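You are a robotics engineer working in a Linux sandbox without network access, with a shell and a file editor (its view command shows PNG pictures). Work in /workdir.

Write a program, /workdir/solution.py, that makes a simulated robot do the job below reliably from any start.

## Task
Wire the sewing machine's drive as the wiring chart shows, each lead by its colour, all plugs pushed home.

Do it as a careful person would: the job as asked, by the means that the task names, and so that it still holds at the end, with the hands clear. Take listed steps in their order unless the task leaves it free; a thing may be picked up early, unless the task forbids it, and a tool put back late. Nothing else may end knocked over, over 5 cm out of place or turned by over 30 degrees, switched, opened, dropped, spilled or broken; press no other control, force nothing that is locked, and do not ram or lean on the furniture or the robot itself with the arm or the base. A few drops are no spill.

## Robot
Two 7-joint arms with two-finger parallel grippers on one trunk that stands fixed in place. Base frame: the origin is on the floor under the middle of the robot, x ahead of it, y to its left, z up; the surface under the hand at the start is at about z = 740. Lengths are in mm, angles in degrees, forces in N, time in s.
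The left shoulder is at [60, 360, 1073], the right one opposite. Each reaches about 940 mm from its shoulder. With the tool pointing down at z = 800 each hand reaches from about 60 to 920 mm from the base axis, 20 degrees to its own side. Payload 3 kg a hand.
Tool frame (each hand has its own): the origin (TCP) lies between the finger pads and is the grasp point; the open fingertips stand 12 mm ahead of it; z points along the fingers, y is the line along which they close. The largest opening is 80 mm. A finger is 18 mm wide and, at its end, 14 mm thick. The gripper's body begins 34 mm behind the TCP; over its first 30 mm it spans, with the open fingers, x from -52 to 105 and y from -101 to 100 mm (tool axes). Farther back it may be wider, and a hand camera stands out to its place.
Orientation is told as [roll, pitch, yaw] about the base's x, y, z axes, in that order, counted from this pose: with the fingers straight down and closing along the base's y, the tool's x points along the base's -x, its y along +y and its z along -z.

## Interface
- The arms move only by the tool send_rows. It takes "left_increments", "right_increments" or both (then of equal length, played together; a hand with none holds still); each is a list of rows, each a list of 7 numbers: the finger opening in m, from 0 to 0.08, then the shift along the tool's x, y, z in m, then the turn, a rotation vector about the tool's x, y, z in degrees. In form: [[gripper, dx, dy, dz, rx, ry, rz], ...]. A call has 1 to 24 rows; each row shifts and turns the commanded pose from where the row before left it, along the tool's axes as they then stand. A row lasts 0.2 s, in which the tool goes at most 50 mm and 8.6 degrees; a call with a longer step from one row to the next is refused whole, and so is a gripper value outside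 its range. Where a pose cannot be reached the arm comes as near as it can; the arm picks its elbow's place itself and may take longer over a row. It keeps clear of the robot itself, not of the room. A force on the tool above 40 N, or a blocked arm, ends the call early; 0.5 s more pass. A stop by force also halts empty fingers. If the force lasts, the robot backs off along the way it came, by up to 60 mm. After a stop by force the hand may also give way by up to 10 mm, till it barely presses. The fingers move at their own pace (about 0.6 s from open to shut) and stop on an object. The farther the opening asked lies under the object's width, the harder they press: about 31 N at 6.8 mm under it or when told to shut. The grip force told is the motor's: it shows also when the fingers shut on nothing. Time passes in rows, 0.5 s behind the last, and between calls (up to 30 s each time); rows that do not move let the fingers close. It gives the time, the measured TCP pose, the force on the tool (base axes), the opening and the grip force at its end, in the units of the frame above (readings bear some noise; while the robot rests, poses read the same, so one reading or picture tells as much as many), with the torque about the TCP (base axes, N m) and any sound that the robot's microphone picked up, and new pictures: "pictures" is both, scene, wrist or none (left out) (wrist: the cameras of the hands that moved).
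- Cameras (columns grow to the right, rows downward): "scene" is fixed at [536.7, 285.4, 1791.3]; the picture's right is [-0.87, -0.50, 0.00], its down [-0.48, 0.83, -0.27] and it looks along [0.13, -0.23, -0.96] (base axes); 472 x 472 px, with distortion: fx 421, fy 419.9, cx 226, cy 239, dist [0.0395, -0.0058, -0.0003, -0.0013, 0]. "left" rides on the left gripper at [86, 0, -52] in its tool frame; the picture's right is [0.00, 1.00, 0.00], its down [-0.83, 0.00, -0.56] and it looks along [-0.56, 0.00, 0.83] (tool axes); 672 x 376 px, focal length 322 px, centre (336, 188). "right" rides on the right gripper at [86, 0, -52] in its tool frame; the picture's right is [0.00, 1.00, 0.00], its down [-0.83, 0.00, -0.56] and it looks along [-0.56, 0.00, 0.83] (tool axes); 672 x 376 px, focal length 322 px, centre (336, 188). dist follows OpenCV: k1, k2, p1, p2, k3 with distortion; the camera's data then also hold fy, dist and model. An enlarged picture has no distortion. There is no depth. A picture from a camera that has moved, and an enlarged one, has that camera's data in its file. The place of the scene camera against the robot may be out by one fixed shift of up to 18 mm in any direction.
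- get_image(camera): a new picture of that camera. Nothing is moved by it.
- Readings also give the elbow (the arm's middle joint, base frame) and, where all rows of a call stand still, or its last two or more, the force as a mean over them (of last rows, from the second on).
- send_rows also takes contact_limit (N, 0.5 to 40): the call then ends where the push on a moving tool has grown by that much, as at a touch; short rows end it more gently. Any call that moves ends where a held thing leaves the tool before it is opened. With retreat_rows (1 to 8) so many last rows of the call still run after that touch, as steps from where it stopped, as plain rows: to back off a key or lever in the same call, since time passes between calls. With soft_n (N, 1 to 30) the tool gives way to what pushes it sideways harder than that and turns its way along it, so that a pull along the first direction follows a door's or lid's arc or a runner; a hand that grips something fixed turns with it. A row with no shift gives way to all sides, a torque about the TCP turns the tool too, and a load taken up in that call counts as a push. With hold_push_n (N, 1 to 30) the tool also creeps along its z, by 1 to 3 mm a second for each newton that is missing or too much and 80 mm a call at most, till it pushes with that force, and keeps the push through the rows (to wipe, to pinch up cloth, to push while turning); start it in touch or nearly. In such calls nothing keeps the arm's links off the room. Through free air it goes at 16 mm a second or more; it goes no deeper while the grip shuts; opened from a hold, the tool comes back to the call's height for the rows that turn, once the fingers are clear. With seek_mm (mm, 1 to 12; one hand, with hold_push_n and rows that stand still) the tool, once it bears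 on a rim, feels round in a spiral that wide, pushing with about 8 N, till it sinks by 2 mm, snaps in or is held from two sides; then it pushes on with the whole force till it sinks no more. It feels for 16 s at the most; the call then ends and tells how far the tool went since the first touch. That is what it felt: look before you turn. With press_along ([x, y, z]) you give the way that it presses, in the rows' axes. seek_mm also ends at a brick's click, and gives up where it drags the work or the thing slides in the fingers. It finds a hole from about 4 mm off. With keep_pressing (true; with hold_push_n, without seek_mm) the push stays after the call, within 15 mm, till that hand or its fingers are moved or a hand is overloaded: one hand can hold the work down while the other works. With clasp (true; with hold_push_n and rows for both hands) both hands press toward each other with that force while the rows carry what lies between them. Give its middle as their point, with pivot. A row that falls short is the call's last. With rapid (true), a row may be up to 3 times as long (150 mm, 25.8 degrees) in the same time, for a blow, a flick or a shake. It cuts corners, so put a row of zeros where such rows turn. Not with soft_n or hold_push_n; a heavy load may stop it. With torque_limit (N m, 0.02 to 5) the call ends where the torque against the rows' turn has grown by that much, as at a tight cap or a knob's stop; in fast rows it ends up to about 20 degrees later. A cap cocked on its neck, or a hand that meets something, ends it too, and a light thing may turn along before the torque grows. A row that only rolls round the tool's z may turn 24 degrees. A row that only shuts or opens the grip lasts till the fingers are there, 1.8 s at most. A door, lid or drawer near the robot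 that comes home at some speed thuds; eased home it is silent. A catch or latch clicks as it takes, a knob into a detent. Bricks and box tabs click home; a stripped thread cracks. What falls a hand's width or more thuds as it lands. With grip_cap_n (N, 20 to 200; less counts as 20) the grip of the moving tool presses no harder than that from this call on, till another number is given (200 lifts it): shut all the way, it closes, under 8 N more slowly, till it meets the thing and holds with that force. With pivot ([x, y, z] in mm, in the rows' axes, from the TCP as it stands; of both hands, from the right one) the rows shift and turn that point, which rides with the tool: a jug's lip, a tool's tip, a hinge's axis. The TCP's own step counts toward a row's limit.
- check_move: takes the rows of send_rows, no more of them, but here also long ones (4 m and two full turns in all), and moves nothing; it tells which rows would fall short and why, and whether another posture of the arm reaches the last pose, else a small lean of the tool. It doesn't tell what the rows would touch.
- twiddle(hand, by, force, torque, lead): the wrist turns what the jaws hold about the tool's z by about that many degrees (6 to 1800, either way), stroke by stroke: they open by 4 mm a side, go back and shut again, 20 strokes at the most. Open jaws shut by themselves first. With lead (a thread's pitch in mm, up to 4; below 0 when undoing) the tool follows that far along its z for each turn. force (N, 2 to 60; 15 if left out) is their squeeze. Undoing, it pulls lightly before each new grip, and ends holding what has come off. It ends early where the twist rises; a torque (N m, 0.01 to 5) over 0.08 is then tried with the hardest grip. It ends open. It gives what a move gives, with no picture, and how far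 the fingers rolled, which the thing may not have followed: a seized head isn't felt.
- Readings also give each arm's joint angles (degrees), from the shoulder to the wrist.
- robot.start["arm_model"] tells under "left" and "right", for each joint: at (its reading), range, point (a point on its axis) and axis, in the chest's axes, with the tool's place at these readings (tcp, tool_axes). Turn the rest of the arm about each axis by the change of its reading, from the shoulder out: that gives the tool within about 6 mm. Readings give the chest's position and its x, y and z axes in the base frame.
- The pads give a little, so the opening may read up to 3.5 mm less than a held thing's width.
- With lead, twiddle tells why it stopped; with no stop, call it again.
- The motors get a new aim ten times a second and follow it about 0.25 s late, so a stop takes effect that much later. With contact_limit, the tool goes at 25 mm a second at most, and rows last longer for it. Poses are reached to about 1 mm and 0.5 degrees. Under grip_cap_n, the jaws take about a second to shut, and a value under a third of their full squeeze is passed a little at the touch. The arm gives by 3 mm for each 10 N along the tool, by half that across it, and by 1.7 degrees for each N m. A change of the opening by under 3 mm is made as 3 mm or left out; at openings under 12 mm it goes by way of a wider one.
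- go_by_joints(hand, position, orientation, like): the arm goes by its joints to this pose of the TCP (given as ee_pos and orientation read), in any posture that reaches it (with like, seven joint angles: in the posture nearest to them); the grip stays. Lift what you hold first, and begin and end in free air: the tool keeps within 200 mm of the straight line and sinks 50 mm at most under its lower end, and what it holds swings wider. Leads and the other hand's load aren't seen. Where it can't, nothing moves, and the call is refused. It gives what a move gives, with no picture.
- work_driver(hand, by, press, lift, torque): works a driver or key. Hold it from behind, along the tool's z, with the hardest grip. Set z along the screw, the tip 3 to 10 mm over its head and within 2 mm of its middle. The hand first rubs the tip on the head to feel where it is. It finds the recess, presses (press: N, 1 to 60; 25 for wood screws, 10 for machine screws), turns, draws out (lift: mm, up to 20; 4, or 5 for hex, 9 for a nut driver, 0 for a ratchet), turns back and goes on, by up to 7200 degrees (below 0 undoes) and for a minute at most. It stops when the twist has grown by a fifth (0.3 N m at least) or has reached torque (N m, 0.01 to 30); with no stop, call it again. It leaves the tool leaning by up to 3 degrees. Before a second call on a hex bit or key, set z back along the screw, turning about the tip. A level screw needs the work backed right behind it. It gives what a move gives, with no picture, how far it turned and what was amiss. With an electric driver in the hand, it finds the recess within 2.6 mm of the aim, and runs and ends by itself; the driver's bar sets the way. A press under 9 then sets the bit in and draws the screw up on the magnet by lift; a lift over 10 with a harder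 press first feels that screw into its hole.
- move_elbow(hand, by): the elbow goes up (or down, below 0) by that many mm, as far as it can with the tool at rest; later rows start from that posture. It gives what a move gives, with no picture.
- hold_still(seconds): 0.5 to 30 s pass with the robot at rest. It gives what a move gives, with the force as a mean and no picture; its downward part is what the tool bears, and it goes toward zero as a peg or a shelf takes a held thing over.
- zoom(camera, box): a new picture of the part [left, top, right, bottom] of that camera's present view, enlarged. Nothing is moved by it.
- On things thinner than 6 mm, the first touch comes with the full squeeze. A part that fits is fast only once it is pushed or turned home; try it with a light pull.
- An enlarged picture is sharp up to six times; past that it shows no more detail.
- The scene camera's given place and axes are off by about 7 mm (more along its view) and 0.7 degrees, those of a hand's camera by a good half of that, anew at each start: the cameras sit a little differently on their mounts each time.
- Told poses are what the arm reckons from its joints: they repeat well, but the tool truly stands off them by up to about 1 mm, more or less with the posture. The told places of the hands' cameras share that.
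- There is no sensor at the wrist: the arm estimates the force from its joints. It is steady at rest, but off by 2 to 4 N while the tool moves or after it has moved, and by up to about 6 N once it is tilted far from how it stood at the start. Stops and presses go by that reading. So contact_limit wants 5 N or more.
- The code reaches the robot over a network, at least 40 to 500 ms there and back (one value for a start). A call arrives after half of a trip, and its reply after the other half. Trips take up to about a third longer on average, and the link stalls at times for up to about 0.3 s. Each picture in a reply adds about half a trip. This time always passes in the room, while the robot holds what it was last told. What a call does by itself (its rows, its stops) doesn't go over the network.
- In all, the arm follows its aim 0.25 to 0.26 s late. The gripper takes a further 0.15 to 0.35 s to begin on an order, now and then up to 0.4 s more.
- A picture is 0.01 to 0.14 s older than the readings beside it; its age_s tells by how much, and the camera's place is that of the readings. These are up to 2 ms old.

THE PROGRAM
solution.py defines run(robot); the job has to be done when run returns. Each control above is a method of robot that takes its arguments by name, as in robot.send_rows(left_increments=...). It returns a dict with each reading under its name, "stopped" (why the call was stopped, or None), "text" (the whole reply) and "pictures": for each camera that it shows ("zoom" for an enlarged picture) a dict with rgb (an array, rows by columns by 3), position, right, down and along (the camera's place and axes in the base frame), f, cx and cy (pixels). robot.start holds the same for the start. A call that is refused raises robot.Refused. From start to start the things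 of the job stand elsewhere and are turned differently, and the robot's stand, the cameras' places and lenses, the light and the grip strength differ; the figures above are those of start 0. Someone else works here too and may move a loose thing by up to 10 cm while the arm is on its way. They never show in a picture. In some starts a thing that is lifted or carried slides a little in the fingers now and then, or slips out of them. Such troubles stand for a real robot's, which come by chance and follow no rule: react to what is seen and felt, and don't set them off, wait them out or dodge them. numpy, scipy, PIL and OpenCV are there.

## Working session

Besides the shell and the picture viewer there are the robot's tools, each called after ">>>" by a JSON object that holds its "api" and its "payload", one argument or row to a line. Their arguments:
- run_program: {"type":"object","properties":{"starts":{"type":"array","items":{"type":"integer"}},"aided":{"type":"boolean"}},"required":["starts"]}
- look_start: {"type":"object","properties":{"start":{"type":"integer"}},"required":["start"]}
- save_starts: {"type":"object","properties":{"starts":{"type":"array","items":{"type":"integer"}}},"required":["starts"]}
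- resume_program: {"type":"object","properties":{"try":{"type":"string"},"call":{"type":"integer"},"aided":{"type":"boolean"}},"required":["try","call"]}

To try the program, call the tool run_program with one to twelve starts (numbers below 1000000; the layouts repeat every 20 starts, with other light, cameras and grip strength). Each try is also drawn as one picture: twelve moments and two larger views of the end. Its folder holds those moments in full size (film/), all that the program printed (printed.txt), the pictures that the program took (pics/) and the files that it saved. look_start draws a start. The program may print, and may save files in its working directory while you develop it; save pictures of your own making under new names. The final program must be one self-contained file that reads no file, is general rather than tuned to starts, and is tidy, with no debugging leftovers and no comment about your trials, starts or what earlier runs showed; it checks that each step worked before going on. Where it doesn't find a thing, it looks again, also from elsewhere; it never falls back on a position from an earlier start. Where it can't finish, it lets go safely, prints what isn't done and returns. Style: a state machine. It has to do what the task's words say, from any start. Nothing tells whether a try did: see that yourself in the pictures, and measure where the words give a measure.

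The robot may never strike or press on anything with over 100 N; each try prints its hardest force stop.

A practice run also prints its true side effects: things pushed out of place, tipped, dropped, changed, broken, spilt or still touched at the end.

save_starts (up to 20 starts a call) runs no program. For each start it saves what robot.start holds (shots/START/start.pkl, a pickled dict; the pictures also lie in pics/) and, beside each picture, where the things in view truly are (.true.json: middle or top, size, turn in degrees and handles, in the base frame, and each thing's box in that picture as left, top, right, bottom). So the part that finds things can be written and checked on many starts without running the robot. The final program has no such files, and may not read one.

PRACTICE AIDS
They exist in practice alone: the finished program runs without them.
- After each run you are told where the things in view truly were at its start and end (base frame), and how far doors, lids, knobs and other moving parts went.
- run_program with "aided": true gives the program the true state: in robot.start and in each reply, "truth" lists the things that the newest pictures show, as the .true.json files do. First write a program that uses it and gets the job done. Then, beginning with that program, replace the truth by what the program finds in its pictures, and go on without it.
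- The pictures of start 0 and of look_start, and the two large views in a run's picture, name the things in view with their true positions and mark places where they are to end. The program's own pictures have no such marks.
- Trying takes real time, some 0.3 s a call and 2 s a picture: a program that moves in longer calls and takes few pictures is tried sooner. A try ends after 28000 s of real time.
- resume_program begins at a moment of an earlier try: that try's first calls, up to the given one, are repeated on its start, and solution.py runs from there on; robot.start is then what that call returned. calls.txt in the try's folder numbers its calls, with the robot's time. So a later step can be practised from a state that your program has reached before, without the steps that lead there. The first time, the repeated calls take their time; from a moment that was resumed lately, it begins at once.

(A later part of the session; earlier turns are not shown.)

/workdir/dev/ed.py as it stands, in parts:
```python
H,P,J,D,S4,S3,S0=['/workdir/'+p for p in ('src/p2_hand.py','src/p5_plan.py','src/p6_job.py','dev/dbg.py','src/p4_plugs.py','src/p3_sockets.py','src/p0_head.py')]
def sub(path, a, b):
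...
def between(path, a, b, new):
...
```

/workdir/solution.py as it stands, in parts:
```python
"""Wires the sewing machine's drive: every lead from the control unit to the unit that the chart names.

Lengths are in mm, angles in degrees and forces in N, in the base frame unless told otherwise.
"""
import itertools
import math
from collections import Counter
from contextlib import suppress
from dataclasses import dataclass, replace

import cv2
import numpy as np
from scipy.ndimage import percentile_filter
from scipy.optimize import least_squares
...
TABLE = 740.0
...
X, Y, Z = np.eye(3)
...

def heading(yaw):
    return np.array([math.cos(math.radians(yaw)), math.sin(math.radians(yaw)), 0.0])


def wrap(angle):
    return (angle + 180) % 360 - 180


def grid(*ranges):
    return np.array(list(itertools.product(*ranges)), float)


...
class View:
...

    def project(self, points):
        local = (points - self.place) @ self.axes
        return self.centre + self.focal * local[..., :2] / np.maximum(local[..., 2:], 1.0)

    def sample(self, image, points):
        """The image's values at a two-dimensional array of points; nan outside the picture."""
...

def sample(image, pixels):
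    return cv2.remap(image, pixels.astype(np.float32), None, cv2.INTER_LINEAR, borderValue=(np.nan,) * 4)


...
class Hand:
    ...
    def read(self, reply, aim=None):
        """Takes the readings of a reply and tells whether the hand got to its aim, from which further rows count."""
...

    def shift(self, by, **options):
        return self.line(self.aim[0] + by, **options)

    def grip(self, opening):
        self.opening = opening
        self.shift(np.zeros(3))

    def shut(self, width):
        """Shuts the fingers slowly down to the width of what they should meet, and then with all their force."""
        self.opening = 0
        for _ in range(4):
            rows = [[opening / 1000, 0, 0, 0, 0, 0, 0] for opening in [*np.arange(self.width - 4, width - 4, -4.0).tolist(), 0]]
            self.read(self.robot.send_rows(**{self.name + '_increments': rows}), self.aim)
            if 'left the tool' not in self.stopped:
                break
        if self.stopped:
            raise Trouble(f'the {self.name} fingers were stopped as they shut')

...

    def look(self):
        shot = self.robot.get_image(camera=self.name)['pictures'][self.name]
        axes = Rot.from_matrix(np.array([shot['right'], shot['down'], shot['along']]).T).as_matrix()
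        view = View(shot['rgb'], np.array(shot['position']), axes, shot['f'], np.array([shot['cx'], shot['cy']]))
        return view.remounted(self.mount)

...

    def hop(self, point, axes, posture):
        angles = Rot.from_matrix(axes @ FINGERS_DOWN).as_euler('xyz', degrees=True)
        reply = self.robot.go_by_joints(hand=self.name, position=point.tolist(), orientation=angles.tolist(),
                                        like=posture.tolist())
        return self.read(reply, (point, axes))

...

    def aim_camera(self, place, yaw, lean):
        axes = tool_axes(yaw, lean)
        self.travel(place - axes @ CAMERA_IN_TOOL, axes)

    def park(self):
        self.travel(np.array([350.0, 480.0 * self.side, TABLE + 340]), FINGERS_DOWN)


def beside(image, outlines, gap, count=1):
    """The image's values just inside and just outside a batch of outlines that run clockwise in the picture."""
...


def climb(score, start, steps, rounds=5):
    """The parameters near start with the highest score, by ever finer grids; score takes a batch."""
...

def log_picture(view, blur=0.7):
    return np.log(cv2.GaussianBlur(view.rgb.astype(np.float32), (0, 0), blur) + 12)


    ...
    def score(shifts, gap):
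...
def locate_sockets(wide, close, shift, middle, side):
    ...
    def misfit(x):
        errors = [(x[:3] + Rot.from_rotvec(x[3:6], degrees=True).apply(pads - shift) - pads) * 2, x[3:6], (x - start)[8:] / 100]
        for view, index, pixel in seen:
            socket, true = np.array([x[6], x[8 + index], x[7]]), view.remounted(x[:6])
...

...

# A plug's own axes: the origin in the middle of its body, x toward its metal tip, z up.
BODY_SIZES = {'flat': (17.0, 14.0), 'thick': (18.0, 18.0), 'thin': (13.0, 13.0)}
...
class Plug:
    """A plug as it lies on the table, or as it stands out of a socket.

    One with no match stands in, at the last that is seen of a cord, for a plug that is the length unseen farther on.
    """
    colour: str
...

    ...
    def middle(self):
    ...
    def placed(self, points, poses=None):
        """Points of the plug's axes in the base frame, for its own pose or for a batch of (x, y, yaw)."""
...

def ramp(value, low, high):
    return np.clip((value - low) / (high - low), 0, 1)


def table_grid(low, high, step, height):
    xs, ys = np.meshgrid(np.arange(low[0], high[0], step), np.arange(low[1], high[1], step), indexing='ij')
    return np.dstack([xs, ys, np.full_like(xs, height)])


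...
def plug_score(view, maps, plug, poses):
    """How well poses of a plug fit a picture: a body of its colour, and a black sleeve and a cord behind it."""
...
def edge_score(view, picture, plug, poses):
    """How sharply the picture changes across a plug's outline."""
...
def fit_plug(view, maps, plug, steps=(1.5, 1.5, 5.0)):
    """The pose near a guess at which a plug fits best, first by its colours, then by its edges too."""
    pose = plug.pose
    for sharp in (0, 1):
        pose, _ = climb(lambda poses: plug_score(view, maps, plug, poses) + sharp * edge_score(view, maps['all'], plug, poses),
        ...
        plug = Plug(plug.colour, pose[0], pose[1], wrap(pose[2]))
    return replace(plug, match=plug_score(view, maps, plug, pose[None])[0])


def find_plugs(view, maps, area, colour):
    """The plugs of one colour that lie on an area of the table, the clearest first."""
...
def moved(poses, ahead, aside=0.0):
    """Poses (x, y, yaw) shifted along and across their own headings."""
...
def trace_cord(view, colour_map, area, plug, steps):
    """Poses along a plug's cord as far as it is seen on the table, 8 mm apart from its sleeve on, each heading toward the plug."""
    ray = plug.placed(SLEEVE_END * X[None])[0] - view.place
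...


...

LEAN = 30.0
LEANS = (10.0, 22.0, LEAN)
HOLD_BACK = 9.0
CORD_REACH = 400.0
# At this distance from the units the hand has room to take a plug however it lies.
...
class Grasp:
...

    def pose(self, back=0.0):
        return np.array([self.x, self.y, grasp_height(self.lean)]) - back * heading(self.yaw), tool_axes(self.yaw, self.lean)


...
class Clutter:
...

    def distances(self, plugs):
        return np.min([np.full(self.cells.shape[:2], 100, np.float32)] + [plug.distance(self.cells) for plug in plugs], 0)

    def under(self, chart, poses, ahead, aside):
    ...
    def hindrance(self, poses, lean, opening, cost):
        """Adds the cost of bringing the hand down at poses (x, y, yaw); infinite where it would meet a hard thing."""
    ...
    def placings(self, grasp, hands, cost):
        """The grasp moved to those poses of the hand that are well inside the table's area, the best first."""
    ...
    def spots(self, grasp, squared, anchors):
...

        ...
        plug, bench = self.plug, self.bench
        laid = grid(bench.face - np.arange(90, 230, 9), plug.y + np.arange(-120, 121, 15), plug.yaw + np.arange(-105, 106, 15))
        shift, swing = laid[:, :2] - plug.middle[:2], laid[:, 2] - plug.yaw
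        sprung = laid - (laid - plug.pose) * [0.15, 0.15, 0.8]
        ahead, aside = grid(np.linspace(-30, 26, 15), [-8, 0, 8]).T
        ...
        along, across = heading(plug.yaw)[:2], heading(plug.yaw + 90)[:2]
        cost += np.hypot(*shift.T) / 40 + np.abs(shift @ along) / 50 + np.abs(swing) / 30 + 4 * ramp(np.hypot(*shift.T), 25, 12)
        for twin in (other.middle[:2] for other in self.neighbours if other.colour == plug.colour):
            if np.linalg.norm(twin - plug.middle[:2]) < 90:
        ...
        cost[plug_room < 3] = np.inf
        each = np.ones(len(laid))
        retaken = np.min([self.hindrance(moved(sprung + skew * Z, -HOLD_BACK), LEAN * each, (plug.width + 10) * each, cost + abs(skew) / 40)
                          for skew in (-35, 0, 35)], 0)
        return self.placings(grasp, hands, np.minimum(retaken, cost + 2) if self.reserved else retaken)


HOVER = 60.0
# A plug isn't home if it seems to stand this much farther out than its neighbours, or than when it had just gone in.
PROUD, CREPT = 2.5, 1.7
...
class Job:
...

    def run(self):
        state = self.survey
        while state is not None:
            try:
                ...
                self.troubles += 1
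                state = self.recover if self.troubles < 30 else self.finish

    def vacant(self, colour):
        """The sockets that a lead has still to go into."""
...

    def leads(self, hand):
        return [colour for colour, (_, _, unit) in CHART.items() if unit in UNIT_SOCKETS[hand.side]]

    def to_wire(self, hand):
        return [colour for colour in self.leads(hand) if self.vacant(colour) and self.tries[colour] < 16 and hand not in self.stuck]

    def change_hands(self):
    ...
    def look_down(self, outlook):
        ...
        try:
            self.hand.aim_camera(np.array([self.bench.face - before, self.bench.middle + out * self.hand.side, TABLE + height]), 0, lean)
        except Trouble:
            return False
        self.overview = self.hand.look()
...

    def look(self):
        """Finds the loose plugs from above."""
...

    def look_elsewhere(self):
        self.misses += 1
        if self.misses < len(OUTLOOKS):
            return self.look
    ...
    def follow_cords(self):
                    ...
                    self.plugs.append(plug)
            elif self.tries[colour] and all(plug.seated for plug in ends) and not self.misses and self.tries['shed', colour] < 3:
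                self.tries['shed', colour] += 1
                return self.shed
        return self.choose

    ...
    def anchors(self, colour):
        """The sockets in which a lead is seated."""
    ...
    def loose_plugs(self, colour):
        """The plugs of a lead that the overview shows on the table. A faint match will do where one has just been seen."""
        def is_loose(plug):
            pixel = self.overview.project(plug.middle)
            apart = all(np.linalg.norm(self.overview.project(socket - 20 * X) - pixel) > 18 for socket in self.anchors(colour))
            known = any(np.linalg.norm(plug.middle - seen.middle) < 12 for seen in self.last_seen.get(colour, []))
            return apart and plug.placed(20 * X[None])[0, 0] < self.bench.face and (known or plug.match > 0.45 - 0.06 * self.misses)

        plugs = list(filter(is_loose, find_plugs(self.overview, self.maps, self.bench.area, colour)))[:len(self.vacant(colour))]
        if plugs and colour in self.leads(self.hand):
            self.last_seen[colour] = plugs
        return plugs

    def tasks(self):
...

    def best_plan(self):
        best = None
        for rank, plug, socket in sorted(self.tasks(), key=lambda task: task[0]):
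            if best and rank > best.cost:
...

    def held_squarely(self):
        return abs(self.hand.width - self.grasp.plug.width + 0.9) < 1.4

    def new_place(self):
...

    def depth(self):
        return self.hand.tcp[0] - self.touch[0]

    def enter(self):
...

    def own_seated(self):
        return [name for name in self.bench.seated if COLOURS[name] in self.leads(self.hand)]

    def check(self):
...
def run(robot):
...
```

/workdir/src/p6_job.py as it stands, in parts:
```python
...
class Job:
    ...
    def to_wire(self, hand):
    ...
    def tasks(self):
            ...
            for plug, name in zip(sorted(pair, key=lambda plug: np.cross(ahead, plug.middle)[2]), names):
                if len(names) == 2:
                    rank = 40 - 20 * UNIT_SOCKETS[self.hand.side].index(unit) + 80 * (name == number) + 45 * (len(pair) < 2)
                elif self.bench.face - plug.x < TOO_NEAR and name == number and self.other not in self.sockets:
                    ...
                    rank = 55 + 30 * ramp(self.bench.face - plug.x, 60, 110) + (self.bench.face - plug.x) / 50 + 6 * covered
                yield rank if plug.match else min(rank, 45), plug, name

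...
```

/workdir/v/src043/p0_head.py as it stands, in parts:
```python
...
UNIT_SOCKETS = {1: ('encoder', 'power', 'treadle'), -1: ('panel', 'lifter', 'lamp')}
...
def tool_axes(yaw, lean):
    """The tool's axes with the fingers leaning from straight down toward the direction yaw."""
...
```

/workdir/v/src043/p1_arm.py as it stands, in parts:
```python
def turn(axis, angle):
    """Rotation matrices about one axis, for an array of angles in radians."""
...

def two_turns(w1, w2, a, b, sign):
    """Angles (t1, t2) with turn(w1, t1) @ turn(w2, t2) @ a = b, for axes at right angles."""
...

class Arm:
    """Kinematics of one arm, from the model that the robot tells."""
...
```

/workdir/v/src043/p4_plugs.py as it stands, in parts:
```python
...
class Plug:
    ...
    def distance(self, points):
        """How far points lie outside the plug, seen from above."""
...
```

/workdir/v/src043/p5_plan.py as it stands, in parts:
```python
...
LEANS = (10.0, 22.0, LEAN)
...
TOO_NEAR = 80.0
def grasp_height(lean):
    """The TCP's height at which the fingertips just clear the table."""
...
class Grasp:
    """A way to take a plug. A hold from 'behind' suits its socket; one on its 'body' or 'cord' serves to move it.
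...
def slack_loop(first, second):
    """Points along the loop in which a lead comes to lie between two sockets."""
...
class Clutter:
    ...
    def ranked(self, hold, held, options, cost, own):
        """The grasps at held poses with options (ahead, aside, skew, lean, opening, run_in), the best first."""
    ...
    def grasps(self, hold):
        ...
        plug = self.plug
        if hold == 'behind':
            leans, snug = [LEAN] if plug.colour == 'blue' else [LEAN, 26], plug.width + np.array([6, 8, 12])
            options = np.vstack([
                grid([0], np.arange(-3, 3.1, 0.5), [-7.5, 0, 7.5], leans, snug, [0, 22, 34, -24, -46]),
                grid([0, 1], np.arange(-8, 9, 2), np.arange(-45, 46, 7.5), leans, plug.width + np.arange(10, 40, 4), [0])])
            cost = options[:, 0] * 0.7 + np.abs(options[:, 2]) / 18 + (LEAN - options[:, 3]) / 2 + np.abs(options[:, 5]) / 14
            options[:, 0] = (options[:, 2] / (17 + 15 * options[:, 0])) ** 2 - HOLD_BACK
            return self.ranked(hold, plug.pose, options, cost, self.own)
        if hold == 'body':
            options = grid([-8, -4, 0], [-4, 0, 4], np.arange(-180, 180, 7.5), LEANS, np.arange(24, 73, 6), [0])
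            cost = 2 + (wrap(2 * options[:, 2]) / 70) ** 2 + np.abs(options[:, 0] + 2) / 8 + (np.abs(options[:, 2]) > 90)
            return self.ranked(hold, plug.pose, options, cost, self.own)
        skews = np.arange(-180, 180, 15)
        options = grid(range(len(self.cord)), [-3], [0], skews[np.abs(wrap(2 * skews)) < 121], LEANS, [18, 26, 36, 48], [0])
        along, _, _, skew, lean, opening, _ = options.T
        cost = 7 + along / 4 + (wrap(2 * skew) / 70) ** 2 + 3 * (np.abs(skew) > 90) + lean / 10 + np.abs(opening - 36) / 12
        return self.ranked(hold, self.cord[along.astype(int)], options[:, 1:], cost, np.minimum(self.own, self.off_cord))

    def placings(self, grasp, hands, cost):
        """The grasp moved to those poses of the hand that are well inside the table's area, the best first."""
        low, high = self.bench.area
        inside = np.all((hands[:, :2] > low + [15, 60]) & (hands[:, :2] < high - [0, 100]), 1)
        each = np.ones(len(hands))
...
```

```bash
cd /workdir && python - <<'E'
exec(open('/workdir/dev/ed.py').read())
S1='/workdir/src/p1_arm.py'
between(S0,'"""Wires the sewing','import itertools','''"""Wires the sewing machine's drive: every lead from the control unit to the unit that the chart names.

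The class Job is the state machine. Each hand serves the units on its own side and works by its own camera:

    survey -> look -> follow_cords -> choose -> approach -> straddle -> take
    take -> carry -> touch_face -> enter -> push_home -> rise -> look      a plug that is held squarely from behind
    take -> move_aside, topple or tug -> ... -> rise -> look               a plug that has first to be laid better
    look -> change_hands -> check -> finish                                when no plug is left

A step that fails raises Trouble, which leads by recover to a new look.
Lengths are in mm, angles in degrees and forces in N, in the base frame unless told otherwise.
"""
''')
sub(S0,"def heading(yaw):\n","def heading(yaw):\n    \"\"\"The level unit vector in the direction yaw.\"\"\"\n")
sub(S0,"def wrap(angle):\n","def wrap(angle):\n    \"\"\"The same angle between -180 and 180.\"\"\"\n")
sub(S0,"def grid(*ranges):\n","def grid(*ranges):\n    \"\"\"All combinations of some values, one in each row.\"\"\"\n")
sub(S0,"def turn(axis, angle):","def ramp(value, low, high):\n    \"\"\"0 at low and 1 at high, straight in between and level beyond.\"\"\"\n    return np.clip((value - low) / (high - low), 0, 1)\n\n\ndef turn(axis, angle):")
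sub(S4,"def ramp(value, low, high):\n    return np.clip((value - low) / (high - low), 0, 1)\n\n\n","")
sub(S1,"def two_turns(" if False else "class Arm:","# ---- The arms ----\n\nclass Arm:")
# hand
sub(H,"    def project(self, points):\n","    def project(self, points):\n        \"\"\"The pixels at which points are seen.\"\"\"\n")
sub(H,"def sample(image, pixels):\n","def sample(image, pixels):\n    \"\"\"The image's values at a two-dimensional array of pixels; nan outside it.\"\"\"\n")
sub(H,"    def shift(self, by, **options):\n","    def shift(self, by, **options):\n        \"\"\"Goes straight on from the present aim.\"\"\"\n")
sub(H,"    def grip(self, opening):\n","    def grip(self, opening):\n        \"\"\"Sets the fingers' opening.\"\"\"\n")
sub(H,"""            rows = [[opening / 1000, 0, 0, 0, 0, 0, 0] for opening in [*np.arange(self.width - 4, width - 4, -4.0).tolist(), 0]]
""","""            openings = [*np.arange(self.width - 4, width - 4, -4.0).tolist(), 0]
            rows = [[opening / 1000, 0, 0, 0, 0, 0, 0] for opening in openings]
""")
sub(H,"    def look(self):\n","    def look(self):\n        \"\"\"A new picture, with the camera as it truly sits.\"\"\"\n")
sub(H,"    def hop(self, point, axes, posture):\n","    def hop(self, point, axes, posture):\n        \"\"\"Goes by the joints to a pose, and tells whether it got there.\"\"\"\n")
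sub(H,"    def aim_camera(self, place, yaw, lean):\n","    def aim_camera(self, place, yaw, lean):\n        \"\"\"Takes the camera to a place.\"\"\"\n")
sub(H,"    def park(self):\n","    def park(self):\n        \"\"\"Takes the hand up and out of the other one's way.\"\"\"\n")
# sockets
sub(S3,"def beside(image","# ---- Finding the sockets ----\n\ndef beside(image")
sub(S3,"def log_picture(view, blur=0.7):\n","def log_picture(view, blur=0.7):\n    \"\"\"A picture's logarithm, in which contrasts don't depend on the light.\"\"\"\n")
sub(S3,"""        errors = [(x[:3] + Rot.from_rotvec(x[3:6], degrees=True).apply(pads - shift) - pads) * 2, x[3:6], (x - start)[8:] / 100]
""","""        pads_seen = x[:3] + Rot.from_rotvec(x[3:6], degrees=True).apply(pads - shift)
        errors = [(pads_seen - pads) * 2, x[3:6], (x - start)[8:] / 100]
""")
# plugs
sub(S4,"# A plug's own axes:","# ---- Finding the plugs ----\n\n# A plug's own axes:")
sub(S4,"    One with no match stands in, at the last that is seen of a cord, for a plug that is the length unseen farther on.\n",
 "    match tells how well it fits the picture. One with no match is a stand-in at the place where a cord goes out of\n    sight; unseen is then the length of cord that is left from there to the real plug.\n")
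sub(S4,"def table_grid(low, high, step, height):\n","def table_grid(low, high, step, height):\n    \"\"\"Evenly spaced points at one height over a rectangle of the table.\"\"\"\n")
between(S4,"    pose = plug.pose\n    for sharp","    return replace(plug, match","""    def score(poses):
        return plug_score(view, maps, plug, poses) + sharp * edge_score(view, maps['all'], plug, poses)

    pose = plug.pose
    for sharp in (0, 1):
        pose, _ = climb(score, pose, np.array(steps) / (1 + 2 * sharp), 3)
        plug = Plug(plug.colour, pose[0], pose[1], wrap(pose[2]))
""")
sub(S4,"Poses along a plug's cord as far as it is seen on the table, 8 mm apart from its sleeve on, each heading toward the plug.","Poses 8 mm apart along a plug's cord, as far as it is seen on the table, each heading toward the plug.")
# plan
sub(P,"LEAN = 30.0\n","# ---- Planning grasps ----\n\n# A plug goes into its socket with the fingers leaning so far, and holding it so far behind its middle.\nLEAN, HOLD_BACK = 30.0, 9.0\n")
sub(P,"HOLD_BACK = 9.0\nCORD_REACH","# How far a plug may be taken from the socket that holds the other end of its lead.\nCORD_REACH")
sub(P,"    def pose(self, back=0.0):\n","    def pose(self, back=0.0):\n        \"\"\"The TCP and the tool's axes at the grasp, or some way behind it.\"\"\"\n")
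sub(P,"    def distances(self, plugs):\n","    def distances(self, plugs):\n        \"\"\"A map of the distance from some plugs.\"\"\"\n")
sub(P,"""        laid = grid(bench.face - np.arange(90, 230, 9), plug.y + np.arange(-120, 121, 15), plug.yaw + np.arange(-105, 106, 15))
""","""        laid = grid(bench.face - np.arange(90, 230, 9), plug.y + np.arange(-120, 121, 15),
                    plug.yaw + np.arange(-105, 106, 15))
""")
sub(P,"""        cost += np.hypot(*shift.T) / 40 + np.abs(shift @ along) / 50 + np.abs(swing) / 30 + 4 * ramp(np.hypot(*shift.T), 25, 12)
""","""        distance = np.hypot(*shift.T)
        cost += distance / 40 + np.abs(shift @ along) / 50 + np.abs(swing) / 30 + 4 * ramp(distance, 25, 12)
""")
between(P,"        each = np.ones(len(laid))\n","        return self.placings(grasp, hands, np.minimum(retaken","""        lean, opening = np.full(len(laid), LEAN), np.full(len(laid), plug.width + 10)
        retaken = np.min([self.hindrance(moved(sprung + skew * Z, -HOLD_BACK), lean, opening, cost + abs(skew) / 40)
                          for skew in (-35, 0, 35)], 0)
""")
# job
sub(J,"HOVER = 60.0\n","# ---- The state machine ----\n\nHOVER = 60.0\nMOST_TROUBLES, MOST_GRASPS_PER_LEAD = 30, 16\n")
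sub(J,"self.troubles < 30","self.troubles < MOST_TROUBLES")
sub(J,"    def run(self):\n","    def run(self):\n        \"\"\"Goes from state to state until the last one is done.\"\"\"\n")
sub(J,"    def leads(self, hand):\n","    def leads(self, hand):\n        \"\"\"The colours of the leads that go to the units on a hand's side.\"\"\"\n")
sub(J,"""        return [colour for colour in self.leads(hand) if self.vacant(colour) and self.tries[colour] < 16 and hand not in self.stuck]
""","""        \"\"\"The leads that a hand has still to wire and has not given up.\"\"\"
        if hand in self.stuck:
            return []
        return [colour for colour in self.leads(hand) if self.vacant(colour) and self.tries[colour] < MOST_GRASPS_PER_LEAD]
""")
sub(J,"""        try:
            self.hand.aim_camera(np.array([self.bench.face - before, self.bench.middle + out * self.hand.side, TABLE + height]), 0, lean)
""","""        place = np.array([self.bench.face - before, self.bench.middle + out * self.hand.side, TABLE + height])
        try:
            self.hand.aim_camera(place, 0, lean)
""")
sub(J,"    def look_elsewhere(self):\n","    def look_elsewhere(self):\n        \"\"\"Goes on to the next place to look from; after the last one the other hand has its turn.\"\"\"\n")
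sub(J,"""            elif self.tries[colour] and all(plug.seated for plug in ends) and not self.misses and self.tries['shed', colour] < 3:
                self.tries['shed', colour] += 1
                return self.shed
""","""            elif self.tries[colour] and all(plug.seated for plug in ends) and not self.misses:
                self.tries['shed', colour] += 1
                if self.tries['shed', colour] <= 3:
                    return self.shed
""")
between(J,"        def is_loose(plug):","        if plugs and colour in self.leads","""        def is_loose(plug):
            pixel = self.overview.project(plug.middle)
            apart = all(np.linalg.norm(seated - pixel) > 18 for seated in seated_pixels)
            known = any(np.linalg.norm(plug.middle - seen.middle) < 12 for seen in self.last_seen.get(colour, []))
            before_units = plug.placed(20 * X[None])[0, 0] < self.bench.face
            return apart and before_units and (known or plug.match > 0.45 - 0.06 * self.misses)

        seated_pixels = [self.overview.project(socket - 20 * X) for socket in self.anchors(colour)]
        found = find_plugs(self.overview, self.maps, self.bench.area, colour)
        plugs = list(filter(is_loose, found))[:len(self.vacant(colour))]
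""")
sub(J,"    def best_plan(self):\n","    def best_plan(self):\n        \"\"\"The plan with the lowest sum of rank and cost, if there is any.\"\"\"\n")
sub(J,"    def held_squarely(self):\n","    def held_squarely(self):\n        \"\"\"Whether the fingers stand as far apart as the plug is wide.\"\"\"\n")
sub(J,"    def depth(self):\n","    def depth(self):\n        \"\"\"How far the held plug's tip has gone past the unit's face.\"\"\"\n")
sub(J,"    def own_seated(self):\n","    def own_seated(self):\n        \"\"\"The sockets that this hand has filled.\"\"\"\n")
E
./b.sh final && awk 'length>122{print FILENAME":"FNR":"$0}' src/p*.py; sed -n 1,75p solution.py; grep -n -B3 -A3 "^# ----" solution.py | grep -v '^--' | sed -n 8,60p | cut -c1-140
```

```text
1511 solution.py
src/p2_hand.py:102:            rows = [[opening / 1000, 0, 0, 0, 0, 0, 0] for opening in [*np.arange(self.width - 4, width - 4, -4.0).tolist(), 0]]
src/p2_hand.py:184:        """Whether the hand and the wrist stay clear on a way, and the TCP and the camera within reach of straight lines."""
src/p3_sockets.py:121:        errors = [(x[:3] + Rot.from_rotvec(x[3:6], degrees=True).apply(pads - shift) - pads) * 2, x[3:6], (x - start)[8:] / 100]
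src/p4_plugs.py:136:        pose, _ = climb(lambda poses: plug_score(view, maps, plug, poses) + sharp * edge_score(view, maps['all'], plug, poses),
src/p4_plugs.py:176:    """Poses along a plug's cord as far as it is seen on the table, 8 mm apart from its sleeve on, each heading toward the plug."""
src/p5_plan.py:35:        return np.array([self.x, self.y, grasp_height(self.lean)]) - back * heading(self.yaw), tool_axes(self.yaw, self.lean)
src/p5_plan.py:149:        return [Grasp(self.plug, hold, *poses[index], lean[index], opening[index], skew[index], run_in[index], cost[index])
src/p5_plan.py:159:                grid([0, 1], np.arange(-8, 9, 2), np.arange(-45, 46, 7.5), leans, plug.width + np.arange(10, 40, 4), [0])])
src/p5_plan.py:160:            cost = options[:, 0] * 0.7 + np.abs(options[:, 2]) / 18 + (LEAN - options[:, 3]) / 2 + np.abs(options[:, 5]) / 14
src/p5_plan.py:168:        options = grid(range(len(self.cord)), [-3], [0], skews[np.abs(wrap(2 * skews)) < 121], LEANS, [18, 26, 36, 48], [0])
src/p5_plan.py:170:        cost = 7 + along / 4 + (wrap(2 * skew) / 70) ** 2 + 3 * (np.abs(skew) > 90) + lean / 10 + np.abs(opening - 36) / 12
src/p5_plan.py:206:        laid = grid(bench.face - np.arange(90, 230, 9), plug.y + np.arange(-120, 121, 15), plug.yaw + np.arange(-105, 106, 15))
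src/p5_plan.py:214:        cost += np.hypot(*shift.T) / 40 + np.abs(shift @ along) / 50 + np.abs(swing) / 30 + 4 * ramp(np.hypot(*shift.T), 25, 12)
src/p5_plan.py:227:        retaken = np.min([self.hindrance(moved(sprung + skew * Z, -HOLD_BACK), LEAN * each, (plug.width + 10) * each, cost + abs(skew) / 40)
src/p6_job.py:53:        return [colour for colour in self.leads(hand) if self.vacant(colour) and self.tries[colour] < 16 and hand not in self.stuck]
src/p6_job.py:58:        busy = [hand for hand in hands if self.to_wire(hand)] or [hand for hand in hands[::-1] if hand not in self.checked]
src/p6_job.py:94:            self.hand.aim_camera(np.array([self.bench.face - before, self.bench.middle + out * self.hand.side, TABLE + height]), 0, lean)
src/p6_job.py:135:            elif self.tries[colour] and all(plug.seated for plug in ends) and not self.misses and self.tries['shed', colour] < 3:
src/p6_job.py:169:        """The plugs of a lead that the overview shows on the table. A faint match will do where one has just been seen."""
src/p6_job.py:172:            apart = all(np.linalg.norm(self.overview.project(socket - 20 * X) - pixel) > 18 for socket in self.anchors(colour))
src/p6_job.py:174:            return apart and plug.placed(20 * X[None])[0, 0] < self.bench.face and (known or plug.match > 0.45 - 0.06 * self.misses)
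src/p6_job.py:176:        plugs = list(filter(is_loose, find_plugs(self.overview, self.maps, self.bench.area, colour)))[:len(self.vacant(colour))]
src/p6_job.py:195:                    rank = 40 - 20 * UNIT_SOCKETS[self.hand.side].index(unit) + 80 * (name == number) + 45 * (len(pair) < 2)
src/p6_job.py:201:                    rank = 55 + 30 * ramp(self.bench.face - plug.x, 60, 110) + (self.bench.face - plug.x) / 50 + 6 * covered
src/p6_job.py:348:        """Draws the held cord in an arch, so that it clears its neighbours, and a hanging plug comes up onto the table."""
src/p6_job.py:363:        """Takes the empty hand up slowly and stands its fingers upright, so that a cord that has caught there slides off."""
src/p6_job.py:399:        """Brings the plug in front of its socket, turning it well away from the units, and higher if its cord has caught."""
"""Wires the sewing machine's drive: every lead from the control unit to the unit that the chart names.

The class Job is the state machine. Each hand serves the units on its own side and works by its own camera:

    survey -> look -> follow_cords -> choose -> approach -> straddle -> take
    take -> carry -> touch_face -> enter -> push_home -> rise -> look      a plug that is held squarely from behind
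    take -> move_aside, topple or tug -> ... -> rise -> look               a plug that has first to be laid better
    look -> change_hands -> check -> finish                                when no plug is left

A step that fails raises Trouble, which leads by recover to a new look.
Lengths are in mm, angles in degrees and forces in N, in the base frame unless told otherwise.
"""
import itertools
import math
from collections import Counter
from contextlib import suppress
from dataclasses import dataclass, replace

import cv2
import numpy as np
from scipy.ndimage import percentile_filter
from scipy.optimize import least_squares
from scipy.spatial.transform import Rotation as Rot

# The wiring chart: each lead's colour, its kind of plug, and its sockets on the control unit and on the other unit.
CHART = {
    'yellow': ('flat', '1', 'encoder'),
    'red': ('thick', '2', 'power'),
    'green': ('flat', '3', 'treadle'),
    'black': ('thin', '4', 'lifter'),
    'blue': ('flat', '5', 'panel'),
    'white': ('thin', '6', 'lamp'),
}
SOCKET_KINDS = {name: kind for kind, *names in CHART.values() for name in names}
# The other units' sockets from the control unit outward, to its left (1) and to its right (-1).
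UNIT_SOCKETS = {1: ('encoder', 'power', 'treadle'), -1: ('panel', 'lifter', 'lamp')}

TABLE = 740.0
TABLE_BOX = (np.array([-1e4, -1e4, 0]), np.array([1e4, 1e4, TABLE]))
SOCKET_HEIGHT = 34.0
X, Y, Z = np.eye(3)
FINGERS_DOWN = np.diag([-1.0, 1.0, -1.0])
CAMERA_IN_TOOL = np.array([86.0, 0.0, -52.0])


class Trouble(Exception):
    """A step could not be done."""


def tool_axes(yaw, lean):
    """The tool's axes with the fingers leaning from straight down toward the direction yaw."""
    return Rot.from_euler('yz', [-lean, yaw], degrees=True).as_matrix() @ FINGERS_DOWN


def heading(yaw):
    """The level unit vector in the direction yaw."""
    return np.array([math.cos(math.radians(yaw)), math.sin(math.radians(yaw)), 0.0])


def wrap(angle):
    """The same angle between -180 and 180."""
    return (angle + 180) % 360 - 180


def grid(*ranges):
    """All combinations of some values, one in each row."""
    return np.array(list(itertools.product(*ranges)), float)


def turn(axis, angle):
    """Rotation matrices about one axis, for an array of angles in radians."""
    return Rot.from_rotvec(np.multiply.outer(np.atleast_1d(angle), axis)).as_matrix()


def angle_about(axis, a, b):Traceback (most recent call last):
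  File "<stdin>", line 19, in <module>
  File "<string>", line 3, in sub
AssertionError: ('/workdir/src/p0_head.py', 'def turn(axis, angle):', 0)
```

```bash
cd /workdir && python - <<'E'
exec(open('/workdir/dev/ed.py').read())
S1='/workdir/src/p1_arm.py'
sub(S1,"def turn(axis, angle):","def ramp(value, low, high):\n    \"\"\"0 at low and 1 at high, straight in between and level beyond.\"\"\"\n    return np.clip((value - low) / (high - low), 0, 1)\n\n\n# ---- The arms ----\n\ndef turn(axis, angle):")
sub(S4,"def ramp(value, low, high):\n    return np.clip((value - low) / (high - low), 0, 1)\n\n\n","")
# hand
sub(H,"    def project(self, points):\n","    def project(self, points):\n        \"\"\"The pixels at which points are seen.\"\"\"\n")
sub(H,"def sample(image, pixels):\n","def sample(image, pixels):\n    \"\"\"The image's values at a two-dimensional array of pixels; nan outside it.\"\"\"\n")
sub(H,"    def shift(self, by, **options):\n","    def shift(self, by, **options):\n        \"\"\"Goes straight on from the present aim.\"\"\"\n")
sub(H,"    def grip(self, opening):\n","    def grip(self, opening):\n        \"\"\"Sets the fingers' opening.\"\"\"\n")
sub(H,"""            rows = [[opening / 1000, 0, 0, 0, 0, 0, 0] for opening in [*np.arange(self.width - 4, width - 4, -4.0).tolist(), 0]]
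""","""            openings = [*np.arange(self.width - 4, width - 4, -4.0).tolist(), 0]
            rows = [[opening / 1000, 0, 0, 0, 0, 0, 0] for opening in openings]
""")
sub(H,"    def look(self):\n","    def look(self):\n        \"\"\"A new picture, with the camera as it truly sits.\"\"\"\n")
sub(H,"    def hop(self, point, axes, posture):\n","    def hop(self, point, axes, posture):\n        \"\"\"Goes by the joints to a pose, and tells whether it got there.\"\"\"\n")
sub(H,"    def aim_camera(self, place, yaw, lean):\n","    def aim_camera(self, place, yaw, lean):\n        \"\"\"Takes the camera to a place.\"\"\"\n")
sub(H,"    def park(self):\n","    def park(self):\n        \"\"\"Takes the hand up and out of the other one's way.\"\"\"\n")
sub(H,"Whether the hand and the wrist stay clear on a way, and the TCP and the camera within reach of straight lines.","Whether hand and wrist stay clear on a way, and the TCP and the camera within reach of straight lines.")
# sockets
sub(S3,"def beside(image","# ---- Finding the sockets ----\n\ndef beside(image")
sub(S3,"def log_picture(view, blur=0.7):\n","def log_picture(view, blur=0.7):\n    \"\"\"A picture's logarithm, in which contrasts don't depend on the light.\"\"\"\n")
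sub(S3,"""        errors = [(x[:3] + Rot.from_rotvec(x[3:6], degrees=True).apply(pads - shift) - pads) * 2, x[3:6], (x - start)[8:] / 100]
""","""        pads_seen = x[:3] + Rot.from_rotvec(x[3:6], degrees=True).apply(pads - shift)
        errors = [(pads_seen - pads) * 2, x[3:6], (x - start)[8:] / 100]
""")
# plugs
sub(S4,"# A plug's own axes:","# ---- Finding the plugs ----\n\n# A plug's own axes:")
sub(S4,"    One with no match stands in, at the last that is seen of a cord, for a plug that is the length unseen farther on.\n",
 "    match tells how well it fits the picture. One with no match is a stand-in at the place where a cord goes out of\n    sight; unseen is then the length of cord that is left from there to the real plug.\n")
sub(S4,"def table_grid(low, high, step, height):\n","def table_grid(low, high, step, height):\n    \"\"\"Evenly spaced points at one height over a rectangle of the table.\"\"\"\n")
between(S4,"    pose = plug.pose\n    for sharp","    return replace(plug, match","""    def score(poses):
        return plug_score(view, maps, plug, poses) + sharp * edge_score(view, maps['all'], plug, poses)

    pose = plug.pose
    for sharp in (0, 1):
        pose, _ = climb(score, pose, np.array(steps) / (1 + 2 * sharp), 3)
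        plug = Plug(plug.colour, pose[0], pose[1], wrap(pose[2]))
""")
sub(S4,"Poses along a plug's cord as far as it is seen on the table, 8 mm apart from its sleeve on, each heading toward the plug.","Poses 8 mm apart along a plug's cord, as far as it is seen on the table, each heading toward the plug.")
# plan
sub(P,"LEAN = 30.0\n","# ---- Planning grasps ----\n\n# A plug goes into its socket with the fingers leaning so far, and holding it so far behind its middle.\nLEAN, HOLD_BACK = 30.0, 9.0\n")
sub(P,"HOLD_BACK = 9.0\nCORD_REACH","# How far a plug may be taken from the socket that holds the other end of its lead.\nCORD_REACH")
sub(P,"""    def pose(self, back=0.0):
        return np.array([self.x, self.y, grasp_height(self.lean)]) - back * heading(self.yaw), tool_axes(self.yaw, self.lean)
""","""    def pose(self, back=0.0):
        \"\"\"The TCP and the tool's axes at the grasp, or some way behind it.\"\"\"
        point = np.array([self.x, self.y, grasp_height(self.lean)]) - back * heading(self.yaw)
        return point, tool_axes(self.yaw, self.lean)
""")
sub(P,"    def distances(self, plugs):\n","    def distances(self, plugs):\n        \"\"\"A map of the distance from some plugs.\"\"\"\n")
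sub(P,"""        return [Grasp(self.plug, hold, *poses[index], lean[index], opening[index], skew[index], run_in[index], cost[index])
                for index in np.argsort(cost)[:200] if cost[index] < np.inf]
""","""        table = np.column_stack([poses, lean, opening, skew, run_in, cost])
        return [Grasp(self.plug, hold, *table[index]) for index in np.argsort(cost)[:200] if cost[index] < np.inf]
""")
between(P,"        if hold == 'behind':\n","    def placings(","""        if hold == 'behind':
            leans = [LEAN] if plug.colour == 'blue' else [LEAN, 26]
            snug, wide = plug.width + np.array([6, 8, 12]), plug.width + np.arange(10, 40, 4)
            options = np.vstack([grid([0], np.arange(-3, 3.1, 0.5), [-7.5, 0, 7.5], leans, snug, [0, 22, 34, -24, -46]),
                                 grid([0, 1], np.arange(-8, 9, 2), np.arange(-45, 46, 7.5), leans, wide, [0])])
            farther_back, _, skew, lean, _, run_in = options.T
            cost = farther_back * 0.7 + np.abs(skew) / 18 + (LEAN - lean) / 2 + np.abs(run_in) / 14
            options[:, 0] = (skew / (17 + 15 * farther_back)) ** 2 - HOLD_BACK
            return self.ranked(hold, plug.pose, options, cost, self.own)
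        if hold == 'body':
            options = grid([-8, -4, 0], [-4, 0, 4], np.arange(-180, 180, 7.5), LEANS, np.arange(24, 73, 6), [0])
            ahead, _, skew = options.T[:3]
            cost = 2 + (wrap(2 * skew) / 70) ** 2 + np.abs(ahead + 2) / 8 + (np.abs(skew) > 90)
            return self.ranked(hold, plug.pose, options, cost, self.own)
        skews = [skew for skew in range(-180, 180, 15) if abs(wrap(2 * skew)) <= 120]
        options = grid(range(len(self.cord)), [-3], [0], skews, LEANS, [18, 26, 36, 48], [0])
        along, _, _, skew, lean, opening, _ = options.T
        cost = 7 + along / 4 + (wrap(2 * skew) / 70) ** 2 + 3 * (np.abs(skew) > 90) + lean / 10
        cost += np.abs(opening - 36) / 12
        return self.ranked(hold, self.cord[along.astype(int)], options[:, 1:], cost, np.minimum(self.own, self.off_cord))

""")
sub(P,"""        laid = grid(bench.face - np.arange(90, 230, 9), plug.y + np.arange(-120, 121, 15), plug.yaw + np.arange(-105, 106, 15))
""","""        laid = grid(bench.face - np.arange(90, 230, 9), plug.y + np.arange(-120, 121, 15),
                    plug.yaw + np.arange(-105, 106, 15))
""")
sub(P,"""        cost += np.hypot(*shift.T) / 40 + np.abs(shift @ along) / 50 + np.abs(swing) / 30 + 4 * ramp(np.hypot(*shift.T), 25, 12)
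""","""        distance = np.hypot(*shift.T)
        cost += distance / 40 + np.abs(shift @ along) / 50 + np.abs(swing) / 30 + 4 * ramp(distance, 25, 12)
""")
between(P,"        each = np.ones(len(laid))\n","        return self.placings(grasp, hands, np.minimum(retaken","""        lean, opening = np.full(len(laid), LEAN), np.full(len(laid), plug.width + 10)
        retaken = np.min([self.hindrance(moved(sprung + skew * Z, -HOLD_BACK), lean, opening, cost + abs(skew) / 40)
                          for skew in (-35, 0, 35)], 0)
""")
# job
sub(J,"HOVER = 60.0\n","# ---- The state machine ----\n\nHOVER = 60.0\nMOST_TROUBLES, MOST_GRASPS = 30, 16\n")
sub(J,"self.troubles < 30","self.troubles < MOST_TROUBLES")
sub(J,"    def run(self):\n","    def run(self):\n        \"\"\"Goes from state to state until the last one is done.\"\"\"\n")
sub(J,"    def leads(self, hand):\n","    def leads(self, hand):\n        \"\"\"The colours of the leads that go to the units on a hand's side.\"\"\"\n")
sub(J,"""        return [colour for colour in self.leads(hand) if self.vacant(colour) and self.tries[colour] < 16 and hand not in self.stuck]
""","""        \"\"\"The leads that a hand has still to wire and has not given up.\"\"\"
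        if hand in self.stuck:
            return []
        return [colour for colour in self.leads(hand) if self.vacant(colour) and self.tries[colour] < MOST_GRASPS]
""")
sub(J,"""        busy = [hand for hand in hands if self.to_wire(hand)] or [hand for hand in hands[::-1] if hand not in self.checked]
""","""        unchecked = [hand for hand in hands[::-1] if hand not in self.checked]
        busy = [hand for hand in hands if self.to_wire(hand)] or unchecked
""")
sub(J,"""        try:
            self.hand.aim_camera(np.array([self.bench.face - before, self.bench.middle + out * self.hand.side, TABLE + height]), 0, lean)
""","""        place = np.array([self.bench.face - before, self.bench.middle + out * self.hand.side, TABLE + height])
        try:
            self.hand.aim_camera(place, 0, lean)
""")
sub(J,"    def look_elsewhere(self):\n","    def look_elsewhere(self):\n        \"\"\"Goes on to the next place to look from; after the last one the other hand has its turn.\"\"\"\n")
sub(J,"""            elif self.tries[colour] and all(plug.seated for plug in ends) and not self.misses and self.tries['shed', colour] < 3:
                self.tries['shed', colour] += 1
                return self.shed
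""","""            elif self.tries[colour] and all(plug.seated for plug in ends) and not self.misses:
                self.tries['shed', colour] += 1
                if self.tries['shed', colour] <= 3:
                    return self.shed
""")
sub(J,"The plugs of a lead that the overview shows on the table. A faint match will do where one has just been seen.","The plugs of a lead that the overview shows on the table; a faint match will do where one was just seen.")
between(J,"        def is_loose(plug):","        if plugs and colour in self.leads","""        def is_loose(plug):
            pixel = self.overview.project(plug.middle)
            apart = all(np.linalg.norm(seated - pixel) > 18 for seated in seated_pixels)
            known = any(np.linalg.norm(plug.middle - seen.middle) < 12 for seen in self.last_seen.get(colour, []))
            before_units = plug.placed(20 * X[None])[0, 0] < self.bench.face
            return apart and before_units and (known or plug.match > 0.45 - 0.06 * self.misses)

        seated_pixels = [self.overview.project(socket - 20 * X) for socket in self.anchors(colour)]
        found = find_plugs(self.overview, self.maps, self.bench.area, colour)
        plugs = list(filter(is_loose, found))[:len(self.vacant(colour))]
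""")
between(J,"                if len(names) == 2:\n","                yield rank if plug.match","""                room = self.bench.face - plug.x
                if len(names) == 2:
                    outward = UNIT_SOCKETS[self.hand.side].index(unit)
                    rank = 40 - 20 * outward + 80 * (name == number) + 45 * (len(pair) < 2)
                elif room < TOO_NEAR and name == number and self.other not in self.sockets:
                    rank, name = 50, None
                else:
                    loop = slack_loop(sockets[number], sockets[unit])
                    covered = sum(ramp(other.distance(loop).min(), 30, 8) for other in self.plugs if other is not plug)
                    rank = 55 + 30 * ramp(room, 60, 110) + room / 50 + 6 * covered
""")
sub(J,"    def best_plan(self):\n","    def best_plan(self):\n        \"\"\"The plan with the lowest sum of rank and cost, if there is any.\"\"\"\n")
sub(J,"    def held_squarely(self):\n","    def held_squarely(self):\n        \"\"\"Whether the fingers stand as far apart as the plug is wide.\"\"\"\n")
sub(J,"    def depth(self):\n","    def depth(self):\n        \"\"\"How far the held plug's tip has gone past the unit's face.\"\"\"\n")
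sub(J,"    def own_seated(self):\n","    def own_seated(self):\n        \"\"\"The sockets that this hand has filled.\"\"\"\n")
sub(J,"Draws the held cord in an arch, so that it clears its neighbours, and a hanging plug comes up onto the table.","Draws the held cord in an arch, so that it clears its neighbours and a hanging plug comes up.")
sub(J,"Takes the empty hand up slowly and stands its fingers upright, so that a cord that has caught there slides off.","Takes the empty hand up slowly and stands its fingers upright, so that a caught cord slides off.")
sub(J,"Brings the plug in front of its socket, turning it well away from the units, and higher if its cord has caught.","Brings the plug before its socket, turning it well away from the units, and higher if its cord has caught.")
E
./b.sh final && awk 'length>122{print FILENAME":"FNR":"$0}' src/p*.py; cat dev/replay.py | head -30
```

```text
1565 solution.py
# replay(run, call): a Job as it stood at the overview taken at that call
exec(open('/workdir/dev/lib.py').read())
class Fake:
    Refused = KeyError
    def __init__(s, run):
        s.start = dict(pickle.load(open('/workdir/shots/0/start.pkl', 'rb')), **pickle.load(open(f'/workdir/runs/{run}/model.pk', 'rb')))
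def looks(run):
    out = []
    for l in open(f'/workdir/runs/{run}/log.txt'):
        if ' pic ' in l and l.split()[3].endswith('_look'): out.append((int(l.split()[1][1:]), f'/workdir/runs/{run}/{l.split()[3]}.pkl'))
    return out
def job_at(run, call):
    v = load([f for c, f in looks(run) if c <= call][-1]); e = v.extra
    j = Job(Fake(run))
    if e['hand'] == 'left': j.hand, j.other = j.other, j.hand
    j.sockets[j.hand] = e['sockets']; j.bench = j.hand.bench = Bench(np.mean([e['sockets'][n] for n in '123456'], 0)); j.bench.seated = e['seated']
    j.overview = v; j.maps = colour_maps(v, j.bench.area)
    return j
def P(j, p): return '%s d%.0f y%.0f %.0f° m%.2f' % (p.colour, j.bench.face - p.x, p.y - j.bench.middle, p.yaw, p.match)
def G(g): return g and '%s sk%.0f ln%.0f op%.0f run%.0f yaw%.0f c%.1f' % (g.hold, g.skew, g.lean, g.opening, g.run_in, wrap(g.yaw), g.cost)
if __name__ == '__main__' and sys.argv[0].endswith('replay.py'):
    for a in sys.argv[1:]:
        run, call = a.split(':'); j = job_at(run.replace('_', '_start'), int(call)); j.plugs = [p for c in filter(j.vacant, CHART) for p in j.loose_plugs(c)]; nxt = j.follow_cords(); best = j.best_plan()
        print(a, nxt.__name__, 'best', best and (P(j, best.grasp.plug), G(best.grasp), best.socket))
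        if best and best.grasp.hold == 'cord': print('    tug', [(round(j.bench.face - g.x), round(g.y - j.bench.middle), round(float(g.cost), 1)) for g in [best.grasp] + best.clutter.tugs(best.grasp, j.anchors(best.grasp.plug.colour))[:2]])
        if os.environ.get('V'):
          for rank, plug, socket in sorted(j.tasks(), key=lambda t: t[0]):
              c = Clutter(j.bench, j.overview, j.maps, j.plugs, plug)
              print('   %.0f' % rank, P(j, plug), socket, [(len(gs), G(gs[0]), round(float(j.hand.ease(*gs[0].pose())), 1)) for gs in map(c.grasps, ('behind', 'body', 'cord')) if gs])
```

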